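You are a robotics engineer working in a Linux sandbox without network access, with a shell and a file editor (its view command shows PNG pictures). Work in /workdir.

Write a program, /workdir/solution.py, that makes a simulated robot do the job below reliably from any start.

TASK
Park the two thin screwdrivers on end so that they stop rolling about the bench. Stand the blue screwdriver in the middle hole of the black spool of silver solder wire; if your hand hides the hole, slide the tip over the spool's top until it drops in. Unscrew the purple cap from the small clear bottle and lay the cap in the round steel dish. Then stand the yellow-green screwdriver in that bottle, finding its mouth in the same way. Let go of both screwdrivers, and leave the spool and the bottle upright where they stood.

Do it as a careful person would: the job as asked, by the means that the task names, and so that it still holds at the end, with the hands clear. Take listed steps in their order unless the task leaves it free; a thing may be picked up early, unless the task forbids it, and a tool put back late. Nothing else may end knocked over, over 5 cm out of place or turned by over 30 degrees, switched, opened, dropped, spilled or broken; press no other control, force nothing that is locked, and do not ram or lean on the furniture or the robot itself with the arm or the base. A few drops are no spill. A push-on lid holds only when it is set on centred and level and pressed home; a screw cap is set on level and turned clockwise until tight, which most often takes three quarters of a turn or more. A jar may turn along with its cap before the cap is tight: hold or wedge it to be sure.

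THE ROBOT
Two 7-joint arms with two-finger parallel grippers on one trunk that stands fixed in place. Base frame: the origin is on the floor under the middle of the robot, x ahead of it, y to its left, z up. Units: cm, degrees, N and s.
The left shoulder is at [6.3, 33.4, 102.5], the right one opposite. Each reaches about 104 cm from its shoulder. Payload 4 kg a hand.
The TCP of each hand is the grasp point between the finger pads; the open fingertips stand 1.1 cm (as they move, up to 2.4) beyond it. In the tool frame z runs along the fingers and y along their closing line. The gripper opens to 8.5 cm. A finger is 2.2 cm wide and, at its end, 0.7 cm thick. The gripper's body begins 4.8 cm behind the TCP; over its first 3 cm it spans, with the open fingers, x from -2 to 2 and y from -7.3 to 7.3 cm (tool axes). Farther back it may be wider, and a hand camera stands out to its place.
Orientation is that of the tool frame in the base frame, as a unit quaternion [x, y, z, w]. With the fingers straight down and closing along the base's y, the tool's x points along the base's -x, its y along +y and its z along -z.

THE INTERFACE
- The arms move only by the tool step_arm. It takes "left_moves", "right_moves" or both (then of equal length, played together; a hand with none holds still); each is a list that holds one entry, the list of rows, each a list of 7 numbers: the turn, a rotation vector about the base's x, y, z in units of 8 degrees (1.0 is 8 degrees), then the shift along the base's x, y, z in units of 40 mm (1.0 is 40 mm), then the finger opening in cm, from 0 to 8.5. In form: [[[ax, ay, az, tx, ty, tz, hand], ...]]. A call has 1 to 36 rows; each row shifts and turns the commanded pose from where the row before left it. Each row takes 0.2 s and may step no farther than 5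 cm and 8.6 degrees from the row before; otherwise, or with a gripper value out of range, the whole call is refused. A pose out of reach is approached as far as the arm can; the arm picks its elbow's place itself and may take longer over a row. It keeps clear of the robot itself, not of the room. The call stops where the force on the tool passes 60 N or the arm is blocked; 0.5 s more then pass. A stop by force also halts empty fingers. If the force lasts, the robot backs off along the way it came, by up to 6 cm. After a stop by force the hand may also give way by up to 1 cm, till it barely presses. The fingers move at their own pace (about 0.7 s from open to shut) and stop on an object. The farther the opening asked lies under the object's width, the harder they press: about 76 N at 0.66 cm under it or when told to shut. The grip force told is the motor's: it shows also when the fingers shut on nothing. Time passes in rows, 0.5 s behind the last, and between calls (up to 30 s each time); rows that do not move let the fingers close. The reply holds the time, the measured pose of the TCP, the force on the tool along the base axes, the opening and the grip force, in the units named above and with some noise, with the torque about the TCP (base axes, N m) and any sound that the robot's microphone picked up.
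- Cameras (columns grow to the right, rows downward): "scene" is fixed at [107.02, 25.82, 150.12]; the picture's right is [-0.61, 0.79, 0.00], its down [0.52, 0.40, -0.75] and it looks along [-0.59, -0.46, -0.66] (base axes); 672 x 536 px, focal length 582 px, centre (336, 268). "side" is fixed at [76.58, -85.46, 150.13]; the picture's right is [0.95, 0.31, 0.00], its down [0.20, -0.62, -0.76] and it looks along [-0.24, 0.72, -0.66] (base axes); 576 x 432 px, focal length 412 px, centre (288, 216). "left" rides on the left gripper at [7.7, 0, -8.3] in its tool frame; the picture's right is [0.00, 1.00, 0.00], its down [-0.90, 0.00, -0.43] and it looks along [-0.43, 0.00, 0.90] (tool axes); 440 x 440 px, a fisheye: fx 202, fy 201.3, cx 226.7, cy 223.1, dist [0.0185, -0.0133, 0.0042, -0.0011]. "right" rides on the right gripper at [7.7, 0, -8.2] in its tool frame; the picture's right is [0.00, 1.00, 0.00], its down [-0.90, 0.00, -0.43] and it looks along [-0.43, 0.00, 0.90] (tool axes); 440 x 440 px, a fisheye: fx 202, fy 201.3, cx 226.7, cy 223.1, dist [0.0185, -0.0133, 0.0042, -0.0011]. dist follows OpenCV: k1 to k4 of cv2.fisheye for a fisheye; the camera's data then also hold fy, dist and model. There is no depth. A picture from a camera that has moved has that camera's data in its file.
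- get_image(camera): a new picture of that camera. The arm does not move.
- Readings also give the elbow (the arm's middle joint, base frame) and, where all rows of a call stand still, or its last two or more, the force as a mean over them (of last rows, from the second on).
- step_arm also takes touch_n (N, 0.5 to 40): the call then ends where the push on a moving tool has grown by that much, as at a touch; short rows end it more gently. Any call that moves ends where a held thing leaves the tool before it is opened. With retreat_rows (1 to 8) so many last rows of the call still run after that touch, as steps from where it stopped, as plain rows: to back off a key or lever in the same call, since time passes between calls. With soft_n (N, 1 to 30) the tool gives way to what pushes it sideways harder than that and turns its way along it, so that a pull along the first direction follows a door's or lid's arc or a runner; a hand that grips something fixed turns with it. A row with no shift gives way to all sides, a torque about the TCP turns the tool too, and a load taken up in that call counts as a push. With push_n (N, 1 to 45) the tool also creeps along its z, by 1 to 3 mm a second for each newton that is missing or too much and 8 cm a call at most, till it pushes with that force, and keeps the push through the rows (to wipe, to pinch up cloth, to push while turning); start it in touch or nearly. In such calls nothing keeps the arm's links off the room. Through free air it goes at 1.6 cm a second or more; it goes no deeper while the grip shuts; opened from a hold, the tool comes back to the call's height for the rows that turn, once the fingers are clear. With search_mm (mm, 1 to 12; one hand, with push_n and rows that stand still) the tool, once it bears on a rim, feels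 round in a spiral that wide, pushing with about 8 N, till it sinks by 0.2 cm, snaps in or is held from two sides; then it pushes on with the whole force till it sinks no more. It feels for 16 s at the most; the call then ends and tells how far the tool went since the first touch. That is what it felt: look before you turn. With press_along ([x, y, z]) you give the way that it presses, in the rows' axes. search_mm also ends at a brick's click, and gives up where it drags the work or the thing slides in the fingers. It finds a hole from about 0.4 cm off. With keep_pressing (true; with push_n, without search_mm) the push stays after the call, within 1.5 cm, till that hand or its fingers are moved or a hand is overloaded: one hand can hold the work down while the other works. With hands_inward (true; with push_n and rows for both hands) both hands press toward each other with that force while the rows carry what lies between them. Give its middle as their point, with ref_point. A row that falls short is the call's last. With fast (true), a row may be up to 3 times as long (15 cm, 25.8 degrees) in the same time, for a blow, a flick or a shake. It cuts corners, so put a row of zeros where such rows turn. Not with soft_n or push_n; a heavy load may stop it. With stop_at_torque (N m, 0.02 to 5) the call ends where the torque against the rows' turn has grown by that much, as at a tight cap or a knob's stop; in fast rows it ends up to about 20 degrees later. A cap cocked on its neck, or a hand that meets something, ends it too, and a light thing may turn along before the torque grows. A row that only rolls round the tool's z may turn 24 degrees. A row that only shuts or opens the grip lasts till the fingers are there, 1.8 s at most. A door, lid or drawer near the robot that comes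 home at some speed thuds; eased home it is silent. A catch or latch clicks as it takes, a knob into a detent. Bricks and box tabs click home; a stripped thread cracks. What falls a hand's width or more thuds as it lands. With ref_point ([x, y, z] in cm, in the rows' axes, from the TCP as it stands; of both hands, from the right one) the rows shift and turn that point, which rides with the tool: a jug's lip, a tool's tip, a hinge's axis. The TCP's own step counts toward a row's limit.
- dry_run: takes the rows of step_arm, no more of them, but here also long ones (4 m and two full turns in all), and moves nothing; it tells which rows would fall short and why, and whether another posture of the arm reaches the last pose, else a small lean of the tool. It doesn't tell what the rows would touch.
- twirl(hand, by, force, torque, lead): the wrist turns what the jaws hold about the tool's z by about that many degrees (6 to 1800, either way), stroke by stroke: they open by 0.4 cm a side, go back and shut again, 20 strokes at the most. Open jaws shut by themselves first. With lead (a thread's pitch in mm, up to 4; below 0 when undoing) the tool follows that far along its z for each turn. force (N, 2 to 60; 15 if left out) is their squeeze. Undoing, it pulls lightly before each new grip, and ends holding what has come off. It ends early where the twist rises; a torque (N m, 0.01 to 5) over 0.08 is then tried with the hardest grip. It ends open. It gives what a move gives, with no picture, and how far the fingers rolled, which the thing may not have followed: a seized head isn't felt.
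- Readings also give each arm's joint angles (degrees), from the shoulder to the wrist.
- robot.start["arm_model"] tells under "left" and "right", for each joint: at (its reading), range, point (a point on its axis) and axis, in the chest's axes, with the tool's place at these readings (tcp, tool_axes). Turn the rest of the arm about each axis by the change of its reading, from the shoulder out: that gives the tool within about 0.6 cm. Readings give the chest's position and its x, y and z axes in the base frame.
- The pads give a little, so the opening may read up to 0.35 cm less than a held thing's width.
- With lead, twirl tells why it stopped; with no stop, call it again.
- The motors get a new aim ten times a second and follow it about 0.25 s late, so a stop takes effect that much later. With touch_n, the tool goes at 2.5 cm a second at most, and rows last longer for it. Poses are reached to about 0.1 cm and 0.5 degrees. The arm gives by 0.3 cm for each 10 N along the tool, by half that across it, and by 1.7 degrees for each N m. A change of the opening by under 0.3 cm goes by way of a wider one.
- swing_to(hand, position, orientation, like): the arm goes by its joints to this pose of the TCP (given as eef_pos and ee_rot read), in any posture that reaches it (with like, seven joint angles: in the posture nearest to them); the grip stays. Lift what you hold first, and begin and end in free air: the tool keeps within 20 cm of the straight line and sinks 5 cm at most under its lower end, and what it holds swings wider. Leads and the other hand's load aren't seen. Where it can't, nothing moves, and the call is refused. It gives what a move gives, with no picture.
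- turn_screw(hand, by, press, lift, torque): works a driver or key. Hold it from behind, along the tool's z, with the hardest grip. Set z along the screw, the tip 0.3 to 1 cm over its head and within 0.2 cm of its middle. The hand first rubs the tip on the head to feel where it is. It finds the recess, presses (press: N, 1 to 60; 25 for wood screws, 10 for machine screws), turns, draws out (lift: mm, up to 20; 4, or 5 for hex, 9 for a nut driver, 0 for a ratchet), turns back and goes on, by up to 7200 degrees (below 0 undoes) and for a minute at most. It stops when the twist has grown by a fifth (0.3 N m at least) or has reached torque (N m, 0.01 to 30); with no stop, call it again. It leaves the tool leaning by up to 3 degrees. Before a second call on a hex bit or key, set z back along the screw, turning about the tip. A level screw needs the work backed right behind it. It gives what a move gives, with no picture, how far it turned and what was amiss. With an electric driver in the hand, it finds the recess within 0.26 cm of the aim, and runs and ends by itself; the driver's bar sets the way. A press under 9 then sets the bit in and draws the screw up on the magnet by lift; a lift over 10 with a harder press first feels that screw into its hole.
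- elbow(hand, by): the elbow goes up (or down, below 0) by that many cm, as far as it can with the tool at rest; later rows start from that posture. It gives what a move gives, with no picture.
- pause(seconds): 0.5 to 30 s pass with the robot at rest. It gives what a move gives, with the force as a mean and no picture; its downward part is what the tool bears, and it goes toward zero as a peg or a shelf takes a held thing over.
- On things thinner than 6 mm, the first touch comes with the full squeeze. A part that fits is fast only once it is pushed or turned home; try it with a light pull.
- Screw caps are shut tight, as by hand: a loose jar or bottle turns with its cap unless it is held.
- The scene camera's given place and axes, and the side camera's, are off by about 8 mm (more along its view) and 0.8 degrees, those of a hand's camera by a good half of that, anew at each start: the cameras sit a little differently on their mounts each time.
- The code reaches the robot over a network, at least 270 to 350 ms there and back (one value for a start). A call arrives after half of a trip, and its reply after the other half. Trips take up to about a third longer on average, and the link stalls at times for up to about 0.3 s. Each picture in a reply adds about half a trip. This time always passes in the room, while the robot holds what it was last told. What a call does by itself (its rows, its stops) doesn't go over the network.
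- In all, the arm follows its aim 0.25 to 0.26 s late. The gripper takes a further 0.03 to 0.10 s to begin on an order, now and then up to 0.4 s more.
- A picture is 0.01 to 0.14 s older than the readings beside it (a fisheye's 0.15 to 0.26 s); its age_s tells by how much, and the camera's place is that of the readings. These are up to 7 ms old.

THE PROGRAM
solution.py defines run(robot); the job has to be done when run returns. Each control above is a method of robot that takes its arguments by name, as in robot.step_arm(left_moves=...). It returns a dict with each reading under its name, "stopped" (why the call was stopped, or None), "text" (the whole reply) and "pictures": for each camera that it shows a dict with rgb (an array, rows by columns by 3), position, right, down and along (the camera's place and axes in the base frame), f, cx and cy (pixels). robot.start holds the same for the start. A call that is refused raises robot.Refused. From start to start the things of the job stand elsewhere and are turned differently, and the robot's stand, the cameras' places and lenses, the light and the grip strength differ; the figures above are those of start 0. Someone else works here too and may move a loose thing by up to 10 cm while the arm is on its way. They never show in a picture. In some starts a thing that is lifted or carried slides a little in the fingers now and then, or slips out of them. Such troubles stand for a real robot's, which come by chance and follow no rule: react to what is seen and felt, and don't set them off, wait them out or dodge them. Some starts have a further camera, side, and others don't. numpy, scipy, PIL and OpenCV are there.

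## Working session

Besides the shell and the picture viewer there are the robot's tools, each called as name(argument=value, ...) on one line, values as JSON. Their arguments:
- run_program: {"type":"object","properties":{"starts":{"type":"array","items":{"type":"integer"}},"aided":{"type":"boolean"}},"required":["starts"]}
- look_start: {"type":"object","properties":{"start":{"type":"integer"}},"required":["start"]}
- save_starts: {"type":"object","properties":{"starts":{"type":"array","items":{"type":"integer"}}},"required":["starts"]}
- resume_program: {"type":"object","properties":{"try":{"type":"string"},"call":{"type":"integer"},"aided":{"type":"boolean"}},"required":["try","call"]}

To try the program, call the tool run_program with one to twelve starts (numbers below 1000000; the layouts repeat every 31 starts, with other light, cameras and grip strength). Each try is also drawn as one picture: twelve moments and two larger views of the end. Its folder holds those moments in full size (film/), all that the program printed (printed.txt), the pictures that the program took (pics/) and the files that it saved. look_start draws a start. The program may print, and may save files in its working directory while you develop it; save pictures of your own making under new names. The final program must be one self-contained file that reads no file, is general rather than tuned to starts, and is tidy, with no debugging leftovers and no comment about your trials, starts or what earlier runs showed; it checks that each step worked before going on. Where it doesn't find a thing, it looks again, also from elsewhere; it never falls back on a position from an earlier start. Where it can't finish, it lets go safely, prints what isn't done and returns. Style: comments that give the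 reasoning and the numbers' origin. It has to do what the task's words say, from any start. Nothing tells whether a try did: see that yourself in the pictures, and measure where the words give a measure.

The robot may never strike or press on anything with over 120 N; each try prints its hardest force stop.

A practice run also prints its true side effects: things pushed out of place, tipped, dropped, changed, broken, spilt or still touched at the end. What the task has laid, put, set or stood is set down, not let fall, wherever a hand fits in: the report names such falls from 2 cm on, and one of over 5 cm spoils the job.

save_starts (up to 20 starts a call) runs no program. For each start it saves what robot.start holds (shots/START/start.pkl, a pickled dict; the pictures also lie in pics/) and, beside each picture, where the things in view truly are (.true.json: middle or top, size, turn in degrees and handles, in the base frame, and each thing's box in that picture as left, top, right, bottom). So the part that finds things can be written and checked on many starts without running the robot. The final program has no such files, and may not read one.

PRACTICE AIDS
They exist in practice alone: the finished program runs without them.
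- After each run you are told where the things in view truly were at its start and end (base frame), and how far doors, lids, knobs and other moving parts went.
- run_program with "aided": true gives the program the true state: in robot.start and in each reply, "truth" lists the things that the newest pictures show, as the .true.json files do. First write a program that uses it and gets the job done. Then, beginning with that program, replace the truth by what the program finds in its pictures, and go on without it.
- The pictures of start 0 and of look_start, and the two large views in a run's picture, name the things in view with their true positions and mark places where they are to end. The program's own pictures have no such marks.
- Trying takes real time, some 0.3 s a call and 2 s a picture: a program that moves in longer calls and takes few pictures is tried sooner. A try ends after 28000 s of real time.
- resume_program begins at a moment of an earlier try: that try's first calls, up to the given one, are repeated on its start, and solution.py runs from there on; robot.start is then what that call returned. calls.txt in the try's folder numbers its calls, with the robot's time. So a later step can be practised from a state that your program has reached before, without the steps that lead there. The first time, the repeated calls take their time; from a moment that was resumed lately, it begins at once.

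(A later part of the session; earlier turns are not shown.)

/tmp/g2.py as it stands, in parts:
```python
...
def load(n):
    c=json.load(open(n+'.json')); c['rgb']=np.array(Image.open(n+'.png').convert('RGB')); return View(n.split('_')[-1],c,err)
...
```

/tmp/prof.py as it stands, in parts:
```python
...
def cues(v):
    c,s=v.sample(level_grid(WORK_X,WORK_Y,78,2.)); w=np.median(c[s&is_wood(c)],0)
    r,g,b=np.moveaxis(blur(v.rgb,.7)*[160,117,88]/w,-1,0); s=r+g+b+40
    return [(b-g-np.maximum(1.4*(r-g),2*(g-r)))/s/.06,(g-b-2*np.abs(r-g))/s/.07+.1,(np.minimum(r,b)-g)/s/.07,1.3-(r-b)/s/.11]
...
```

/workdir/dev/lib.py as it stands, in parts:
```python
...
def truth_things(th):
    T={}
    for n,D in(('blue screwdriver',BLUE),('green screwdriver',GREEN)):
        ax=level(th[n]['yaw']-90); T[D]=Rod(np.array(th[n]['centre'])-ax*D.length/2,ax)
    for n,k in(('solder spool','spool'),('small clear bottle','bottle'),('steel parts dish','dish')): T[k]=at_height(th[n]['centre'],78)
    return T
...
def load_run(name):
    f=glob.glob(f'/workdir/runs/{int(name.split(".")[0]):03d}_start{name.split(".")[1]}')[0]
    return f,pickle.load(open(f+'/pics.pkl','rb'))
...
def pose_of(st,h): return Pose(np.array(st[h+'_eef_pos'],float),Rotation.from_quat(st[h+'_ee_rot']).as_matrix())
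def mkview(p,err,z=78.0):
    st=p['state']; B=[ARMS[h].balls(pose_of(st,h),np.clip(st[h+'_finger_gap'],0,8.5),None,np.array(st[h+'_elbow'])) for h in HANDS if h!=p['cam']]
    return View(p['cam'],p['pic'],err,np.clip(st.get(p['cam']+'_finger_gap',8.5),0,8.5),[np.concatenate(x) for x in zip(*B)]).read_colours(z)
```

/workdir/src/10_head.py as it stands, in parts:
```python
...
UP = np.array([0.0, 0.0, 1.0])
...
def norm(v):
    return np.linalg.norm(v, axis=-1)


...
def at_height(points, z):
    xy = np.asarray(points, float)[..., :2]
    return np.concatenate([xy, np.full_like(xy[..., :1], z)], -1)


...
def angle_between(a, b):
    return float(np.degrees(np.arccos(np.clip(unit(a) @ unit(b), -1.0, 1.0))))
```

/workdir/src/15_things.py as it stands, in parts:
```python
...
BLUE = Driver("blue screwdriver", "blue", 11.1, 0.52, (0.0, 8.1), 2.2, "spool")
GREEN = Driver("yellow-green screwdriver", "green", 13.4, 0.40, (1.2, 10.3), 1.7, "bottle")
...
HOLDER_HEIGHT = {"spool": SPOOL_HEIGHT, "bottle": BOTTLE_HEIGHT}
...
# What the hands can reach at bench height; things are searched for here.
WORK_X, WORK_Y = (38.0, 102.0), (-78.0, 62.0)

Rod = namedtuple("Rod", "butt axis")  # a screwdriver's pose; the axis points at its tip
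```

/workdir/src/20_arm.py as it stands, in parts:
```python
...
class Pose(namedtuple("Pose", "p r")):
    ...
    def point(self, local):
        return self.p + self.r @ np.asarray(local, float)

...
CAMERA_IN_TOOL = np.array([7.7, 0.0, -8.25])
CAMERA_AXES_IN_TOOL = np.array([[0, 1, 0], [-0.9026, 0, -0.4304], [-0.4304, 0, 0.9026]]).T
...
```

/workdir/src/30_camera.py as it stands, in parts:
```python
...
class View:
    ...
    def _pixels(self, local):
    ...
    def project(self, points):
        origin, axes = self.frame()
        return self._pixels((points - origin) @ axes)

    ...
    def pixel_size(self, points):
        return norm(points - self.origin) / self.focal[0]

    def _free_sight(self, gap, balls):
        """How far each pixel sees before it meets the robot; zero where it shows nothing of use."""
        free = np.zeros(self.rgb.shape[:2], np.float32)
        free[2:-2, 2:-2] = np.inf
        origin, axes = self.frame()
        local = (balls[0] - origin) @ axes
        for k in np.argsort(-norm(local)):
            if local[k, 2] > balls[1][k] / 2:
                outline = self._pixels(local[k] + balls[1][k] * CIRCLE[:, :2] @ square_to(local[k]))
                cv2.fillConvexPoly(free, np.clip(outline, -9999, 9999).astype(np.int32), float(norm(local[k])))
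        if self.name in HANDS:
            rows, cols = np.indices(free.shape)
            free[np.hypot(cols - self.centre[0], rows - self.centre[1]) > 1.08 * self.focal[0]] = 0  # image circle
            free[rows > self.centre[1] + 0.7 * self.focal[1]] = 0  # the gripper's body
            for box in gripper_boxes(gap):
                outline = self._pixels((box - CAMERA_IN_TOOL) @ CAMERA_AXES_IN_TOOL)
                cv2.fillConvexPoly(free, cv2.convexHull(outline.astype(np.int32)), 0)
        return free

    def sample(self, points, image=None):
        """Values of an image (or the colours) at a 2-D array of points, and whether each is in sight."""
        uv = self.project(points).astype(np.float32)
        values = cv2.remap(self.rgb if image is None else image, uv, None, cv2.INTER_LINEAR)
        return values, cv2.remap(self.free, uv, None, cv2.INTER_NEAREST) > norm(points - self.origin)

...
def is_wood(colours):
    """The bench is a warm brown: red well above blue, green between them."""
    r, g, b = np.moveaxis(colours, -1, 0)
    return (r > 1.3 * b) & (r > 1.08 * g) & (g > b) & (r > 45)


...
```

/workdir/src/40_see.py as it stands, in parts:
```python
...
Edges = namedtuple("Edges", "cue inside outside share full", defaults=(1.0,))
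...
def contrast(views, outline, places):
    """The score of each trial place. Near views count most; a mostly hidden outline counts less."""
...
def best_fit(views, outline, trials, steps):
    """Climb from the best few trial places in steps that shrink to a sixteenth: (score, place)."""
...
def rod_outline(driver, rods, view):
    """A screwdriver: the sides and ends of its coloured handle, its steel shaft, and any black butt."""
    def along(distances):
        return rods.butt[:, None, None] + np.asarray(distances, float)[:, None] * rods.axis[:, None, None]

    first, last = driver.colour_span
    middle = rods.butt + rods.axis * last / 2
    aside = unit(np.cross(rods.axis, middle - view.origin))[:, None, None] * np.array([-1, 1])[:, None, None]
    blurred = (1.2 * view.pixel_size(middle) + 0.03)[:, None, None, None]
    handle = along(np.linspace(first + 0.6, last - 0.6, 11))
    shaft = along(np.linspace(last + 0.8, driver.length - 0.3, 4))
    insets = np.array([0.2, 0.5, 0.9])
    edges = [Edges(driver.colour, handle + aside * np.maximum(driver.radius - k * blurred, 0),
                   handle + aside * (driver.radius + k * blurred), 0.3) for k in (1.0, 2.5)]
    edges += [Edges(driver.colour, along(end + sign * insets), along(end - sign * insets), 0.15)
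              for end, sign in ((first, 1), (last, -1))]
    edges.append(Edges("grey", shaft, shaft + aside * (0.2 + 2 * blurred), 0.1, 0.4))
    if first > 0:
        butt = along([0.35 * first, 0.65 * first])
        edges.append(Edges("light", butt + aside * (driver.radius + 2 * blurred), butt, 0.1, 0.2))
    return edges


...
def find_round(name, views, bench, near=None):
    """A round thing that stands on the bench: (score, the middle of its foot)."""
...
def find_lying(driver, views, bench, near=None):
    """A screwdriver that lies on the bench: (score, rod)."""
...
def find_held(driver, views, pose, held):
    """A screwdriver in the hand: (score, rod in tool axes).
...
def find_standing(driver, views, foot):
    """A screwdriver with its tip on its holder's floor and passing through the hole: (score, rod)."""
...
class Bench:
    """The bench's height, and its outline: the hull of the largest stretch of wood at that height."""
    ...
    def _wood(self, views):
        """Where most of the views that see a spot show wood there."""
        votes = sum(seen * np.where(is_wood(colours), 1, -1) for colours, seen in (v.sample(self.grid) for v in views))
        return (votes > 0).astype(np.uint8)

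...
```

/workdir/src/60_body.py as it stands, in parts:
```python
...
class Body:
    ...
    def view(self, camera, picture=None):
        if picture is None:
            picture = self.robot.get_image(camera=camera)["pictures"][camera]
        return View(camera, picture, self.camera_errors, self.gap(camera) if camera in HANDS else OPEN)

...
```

View /workdir/pics/a.png

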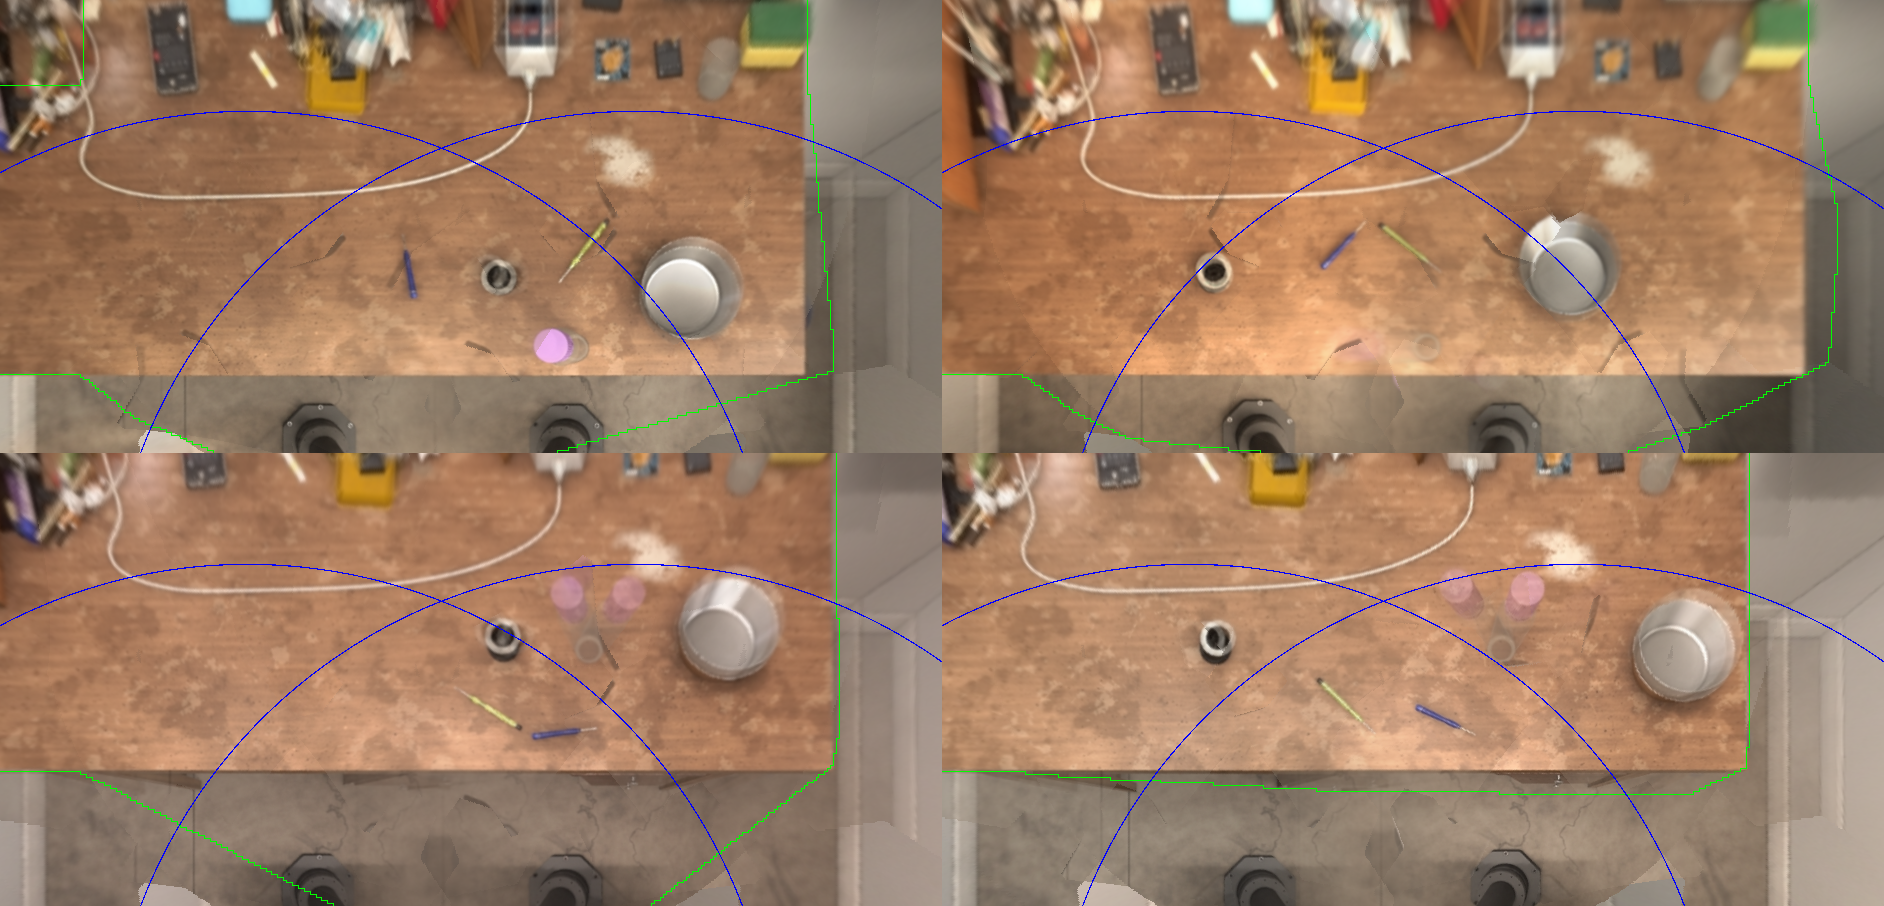

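```bash
cd /workdir && python3 - <<'E'
def sub(p,*pairs):
    s=open(p).read()
    for a,b in pairs:
        assert a in s,(p,a); s=s.replace(a,b)
    open(p,'w').write(s)
open('dev/sub.py','w').write('''def sub(p,*pairs):
    p='/workdir/'+p; s=open(p).read()
    for a,b in pairs:
        assert s.count(a)==1,(p,s.count(a),a); s=s.replace(a,b)
    open(p,'w').write(s)
def cut(p,a,b,new):
    p='/workdir/'+p; s=open(p).read(); i=s.index(a); j=s.index(b,i+1) if b else len(s)
    open(p,'w').write(s[:i]+new+s[j:])
''')
sub('src/15_things.py',('(38.0, 102.0), (-78.0, 62.0)','(38.0, 100.0), (-76.0, 54.0)'))
sub('src/30_camera.py',('''                outline = self._pixels((box - CAMERA_IN_TOOL) @ CAMERA_AXES_IN_TOOL)
''','''                outline = self.project(self.given_origin + (box - CAMERA_IN_TOOL) @ CAMERA_AXES_IN_TOOL @ self.given_axes.T)
'''))
sub('src/40_see.py',('''        votes = sum(seen * np.where(is_wood(colours), 1, -1) for colours, seen in (v.sample(self.grid) for v in views))
''','''        votes = sum(seen * np.sign(0.35 - grey) for grey, seen in (v.sample(self.grid, v.cues["grey"]) for v in views))
'''),('''    edges = [Edges(driver.colour, handle + aside * np.maximum(driver.radius - k * blurred, 0),
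                   handle + aside * (driver.radius + k * blurred), 0.3) for k in (1.0, 2.5)]
    edges += [Edges(driver.colour, along(end + sign * insets), along(end - sign * insets), 0.15)
''','''    full = np.clip(driver.radius / (2.2 * view.pixel_size(middle)), 0.55, 1)[:, None]  # under 4.4 px wide it pales
    edges = [Edges(driver.colour, handle + aside * np.maximum(driver.radius - k * blurred, 0),
                   handle + aside * (driver.radius + k * blurred), 0.3, full) for k in (1.0, 2.5)]
    edges += [Edges(driver.colour, along(end + sign * insets), along(end - sign * insets), 0.15, full)
'''))
E
cat > dev/seetest2.py <<'E'
exec(open('/workdir/dev/lib.py').read()); import sys
TN={BLUE:'blue screwdriver',GREEN:'green screwdriver'}
for name in sys.argv[1:]:
    f,P=load_run(name); err=pickle.load(open(f+'/err.pkl','rb'))
    V=[mkview(p,err) for p in P]; bench=Bench(V[4:12],78.0); D=BLUE; o=[]
    for D_ in (BLUE,GREEN):
        s,r=find_lying(D_,[V[4],V[8]],bench); T=truth_things(P[11]['truth']); o.append(f'park {s:.2f} e{norm(r.butt-T[D_].butt):.2f}')
    def rnd(n,k,idx):
        s,x=find_round(n,[V[j] for j in idx],bench,T[k]); o.append(f"{p['tag']}/{n[:4]} {s:.2f} e{-1 if x is None else norm(x-T[k]):.2f}")
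    for i,p in enumerate(P):
        T=truth_things(p['truth']); T['cap']=at_height(p['truth']['lid']['centre'],78); tag=p['tag']
        if tag==P[i-1]['tag']: continue
        if tag=='prehold': D=GREEN
        if tag=='prepick':
            s,r=find_lying(D,[V[i]],bench,T[D].butt); o.append(f'prepick {s:.2f} e{(r.butt-T[D].butt)@T[D].axis:.2f},{np.cross(r.butt-T[D].butt,T[D].axis)[2]:.2f} a{angle_between(r.axis,T[D].axis):.1f}')
        if tag=='hover':
            ps=pose_of(p['state'],p['cam']); c=np.array(P[i+1]['truth'][TN[D]]['centre']); tip0=T[D.holder]+(HOLDER_HEIGHT[D.holder]+1.5)*UP
            held=Rod((tip0+D.length*UP-ps.p)@ps.r,-UP@ps.r)
            for idx in ([i+1],[i+2]):
                s,r=find_held(D,[V[j] for j in idx],ps,held); o.append(f'held{idx[0]-i} {s:.2f} e{ps.point(r.butt+r.axis*D.length/2)-c} a{angle_between(ps.r@r.axis,-UP):.1f}/{P[i+1]["truth"][TN[D]]["tilt"]}')
            for idx in ([i+1],[i,i+1,i+2]): rnd('spool' if D is BLUE else 'open bottle',D.holder,idx)
        if tag=='stood':
            for idx in ([i,i+1],[i+2]):
                s,r=find_standing(D,[V[j] for j in idx],T[D.holder]); t=P[i+1]['truth'][TN[D]]; o.append(f'stood {s:.2f} e{norm(r.butt+r.axis*D.length/2-t["centre"]):.2f} a{angle_between(r.axis,-UP):.0f}/{t["tilt"]}')
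            rnd('spool' if D is BLUE else 'open bottle',D.holder,[i,i+1,i+2]); o.append('ly %.2f'%find_lying(D,V[i:i+3],bench)[0])
        if tag=='prehold': rnd('capped bottle','bottle',[i])
        if tag=='precap': rnd('capped bottle','bottle',[i,i+1])
        if tag=='capoff': rnd('open bottle','bottle',[i]);rnd('capped bottle','bottle',[i])
        if tag=='overdish': rnd('dish','dish',[i])
        if tag=='laid': rnd('cap','cap',[i,i+1])
        if tag=='open': rnd('open bottle','bottle',[i])
    print(name,' | '.join(o))
E
python3 dev/seetest2.py 4.0 6.1 6.3 6.4 6.5 6.7
```

```text
4.0 park 0.52 e0.24 | park 0.78 e0.34 | prepick 0.90 e-0.00,-0.01 a0.6 | held1 0.67 e[-0.   -0.05  0.05] a0.3/91 | held2 0.55 e[-0.   -0.15  0.43] a3.1/91 | hover/spoo 0.79 e0.10 | hover/spoo 0.81 e0.08 | stood 0.55 e0.17 a22/111 | stood 0.46 e0.28 a25/111 | stood/spoo 0.71 e0.09 | ly 0.39 | prehold/capp 0.75 e0.16 | precap/capp 0.72 e0.13Traceback (most recent call last):
  File "/workdir/dev/seetest2.py", line 11, in <module>
    T=truth_things(p['truth']); T['cap']=at_height(p['truth']['lid']['centre'],78); tag=p['tag']
                                                   ~~~~~~~~~~^^^^^^^
KeyError: 'lid'
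```

```bash
cd /workdir && sed -i "s/p\['truth'\]\['lid'\]\['centre'\]/p['truth'].get('lid',{'centre':[0,0,0]})['centre']/" dev/seetest2.py && python3 dev/seetest2.py 6.1 6.3 6.4 6.5 6.7
```

```text
6.1 park 0.39 e0.14 | park 0.69 e0.22 | prepick 0.85 e-0.16,0.02 a1.1 | held1 0.29 e[ 0.04 -0.04  0.26] a2.7/91 | held2 0.65 e[-0.05  0.04  0.39] a1.4/91 | hover/spoo 0.48 e0.19 | hover/spoo 0.58 e0.04 | stood 0.30 e2.72 a5/121 | stood 0.49 e1.25 a20/121 | stood/spoo 0.38 e0.03 | ly 0.16 | prehold/capp 0.71 e0.29 | precap/capp 0.76 e0.21 | capoff/open 0.70 e0.19 | capoff/capp 0.31 e16.70 | overdish/dish 0.68 e0.01 | laid/cap 0.76 e0.13 | open/open 0.88 e0.08 | prepick 0.76 e0.06,-0.02 a0.6 | held1 0.56 e[-0.    0.09  0.15] a3.5/90 | held2 0.62 e[ 0.01  0.08 -0.14] a1.4/90 | hover/open 0.43 e0.43 | hover/open 0.38 e0.26
6.3 park 0.51 e0.07 | park 0.55 e0.26 | prepick 0.85 e0.10,-0.10 a0.0 | held1 0.52 e[ 0.05 -0.01  0.32] a0.1/91 | held2 0.60 e[-0.04 -0.18  0.91] a0.3/91 | hover/spoo 0.80 e0.06 | hover/spoo 0.82 e0.02 | stood 0.51 e0.15 a22/111 | stood 0.79 e0.35 a28/111 | stood/spoo 0.76 e0.07 | ly 0.34 | prehold/capp 0.79 e0.34 | precap/capp 0.77 e0.20 | capoff/open 0.74 e0.25 | capoff/capp 0.07 e14.93 | overdish/dish 0.64 e0.19 | laid/cap 0.83 e0.08 | open/open 0.96 e0.04 | prepick 0.85 e0.09,-0.15 a0.3 | held1 0.69 e[0.06 0.1  0.3 ] a1.1/90 | held2 0.56 e[-0.04  0.1   0.53] a0.2/90 | hover/open 0.87 e0.10 | hover/open 0.77 e0.10 | stood 0.24 e0.11 a7/95 | stood 0.18 e1.09 a7/95 | stood/open 0.59 e0.06 | ly 0.14
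6.4 park 0.62 e0.27 | park 0.73 e0.41 | prepick 0.69 e-0.17,-0.12 a0.1 | held1 0.72 e[ 0.02 -0.01  0.  ] a0.1/91 | held2 0.66 e[ 0.03 -0.09  0.53] a0.1/91 | hover/spoo 0.76 e0.12 | hover/spoo 0.73 e0.06 | stood 0.56 e0.13 a22/113 | stood 0.66 e0.76 a21/113 | stood/spoo 0.69 e0.02 | ly 0.52 | prehold/capp 0.67 e0.39 | precap/capp 0.69 e0.23 | capoff/open 0.69 e0.35 | capoff/capp 0.33 e17.03 | overdish/dish 0.72 e0.15 | laid/cap 0.87 e0.06 | open/open 0.90 e0.04 | prepick 0.57 e-0.08,-0.13 a0.4 | held1 0.54 e[-0.01  0.12  0.23] a1.3/91 | held2 0.28 e[0.08 0.   0.44] a3.7/91 | hover/open 0.47 e0.47 | hover/open 0.57 e0.34 | stood 0.38 e0.11 a5/87 | stood 0.12 e0.55 a13/87 | stood/open 0.51 e0.22 | ly 0.18
6.5 park 0.64 e0.22 | park 0.84 e0.38 | prepick 0.86 e-0.18,0.02 a0.4 | held1 0.72 e[-0.02  0.05  0.11] a0.9/91 | held2 0.06 e[-0.97  2.68 -3.32] a21.0/91 | hover/spoo 0.78 e0.06 | hover/spoo 0.76 e0.05 | stood 0.79 e0.11 a24/66 | stood 0.04 e2.02 a27/66 | stood/spoo 0.76 e0.05 | ly 0.55
6.7 park 0.53 e0.16 | park 0.66 e0.26 | prepick 0.91 e0.03,-0.01 a0.0 | held1 0.53 e[0.01 0.01 0.41] a2.0/91 | held2 0.75 e[-0.43 -0.51  3.31] a18.9/91 | hover/spoo 0.50 e0.06 | hover/spoo 0.58 e0.07 | stood 0.42 e3.23 a5/122 | stood 0.31 e0.80 a25/122 | stood/spoo 0.45 e0.04 | ly 0.40 | prehold/capp 0.51 e0.08 | precap/capp 0.67 e0.06 | capoff/open 0.79 e0.20 | capoff/capp 0.35 e12.98 | overdish/dish 0.70 e0.22 | laid/cap 0.67 e0.25 | open/open 0.90 e0.03 | prepick 0.75 e-0.28,-0.22 a0.7
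```

```bash
cd /workdir && cat > /tmp/h.py <<'E'
exec(open('/workdir/dev/lib.py').read()); import sys
for name in ['6.1','6.3','6.4','6.7']:
    f,P=load_run(name); err=pickle.load(open(f+'/err.pkl','rb')); T=truth_things(P[30]['truth'])
    for ol,tags in ((collar_outline,('capoff','open','overdish')),(capped_outline,('hold','precap'))):
        V=[mkview(p,err) for p in P if p['tag'] in tags]
        s,x=best_fit(V,ol,T['bottle'][None],(.2,.2,.2)); print(name,ol.__name__,round(s,2),x-T['bottle'],end=' ')
        if ol is collar_outline:
            for COLLAR_RADIUS in (1.5,1.6,1.7,1.8,1.65): print(contrast(V,ol,x[None]),end='')
        print()
E
python3 /tmp/h.py
cat > dev/crop.py <<'E'
# crop.py out cols run:idx:thing:cue ...   (crop round a thing, with a cue map beside it)
exec(open('/workdir/dev/lib.py').read()); import sys
N={'b':'blue screwdriver','g':'green screwdriver','s':'solder spool','o':'small clear bottle','d':'steel parts dish','l':'lid'}; ims=[]; C={}
for a in sys.argv[3:]:
    r,i,t,cue=a.split(':')
    if r not in C: C[r]=load_run(r)
    f,P=C[r]; p=P[int(i)]; v=mkview(p,pickle.load(open(f+'/err.pkl','rb'))); c=np.array(p['truth'][N[t]]['centre'] if t in N else eval(t),float); u=v.project(c); k=int(20/v.pixel_size(c))
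    cu=np.stack([v.cues[cue]*255]*3,-1); cu[v.free<norm(c-v.origin)]+=[70,0,0]
    ims.append(np.hstack([cv2.resize(cv2.getRectSubPix(x.astype(np.float32),(k,k),tuple(u)),(300,300),interpolation=cv2.INTER_CUBIC) for x in (v.rgb,cu)]))
n=int(sys.argv[2])
while len(ims)%n: ims.append(ims[0]*0)
cv2.imwrite(sys.argv[1],np.clip(np.vstack([np.hstack(ims[i:i+n]) for i in range(0,len(ims),n)])[...,::-1],0,255).astype(np.uint8))
E
python3 dev/crop.py pics/a.png 3 6.1:16:b:blue 6.1:16:s:light 6.7:16:s:light 6.3:50:g:green 6.3:51:g:green 6.3:52:g:green 6.4:49:g:green 6.4:50:g:green 6.4:44:o:purple 6.1:47:o:purple 6.1:47:g:green 6.7:17:b:blue
```

```text
6.1 collar_outline 0.61 [ 0.01  0.06 -0.16] [0.34][0.58][0.58][0.39][0.61]
6.1 capped_outline 0.78 [-0.21  0.1   0.  ] 
6.3 collar_outline 0.68 [ 0.    0.11 -0.17] [0.34][0.62][0.65][0.4][0.68]
6.3 capped_outline 0.76 [0.01 0.09 0.  ] 
6.4 collar_outline 0.77 [ 0.34  0.11 -0.25] [0.42][0.74][0.73][0.43][0.77]
6.4 capped_outline 0.76 [ 0.14  0.08 -0.05] 
6.7 collar_outline 0.76 [ 0.09 -0.04 -0.22] [0.51][0.75][0.67][0.29][0.76]
6.7 capped_outline 0.62 [ 0.05  0.01 -0.01] 
```

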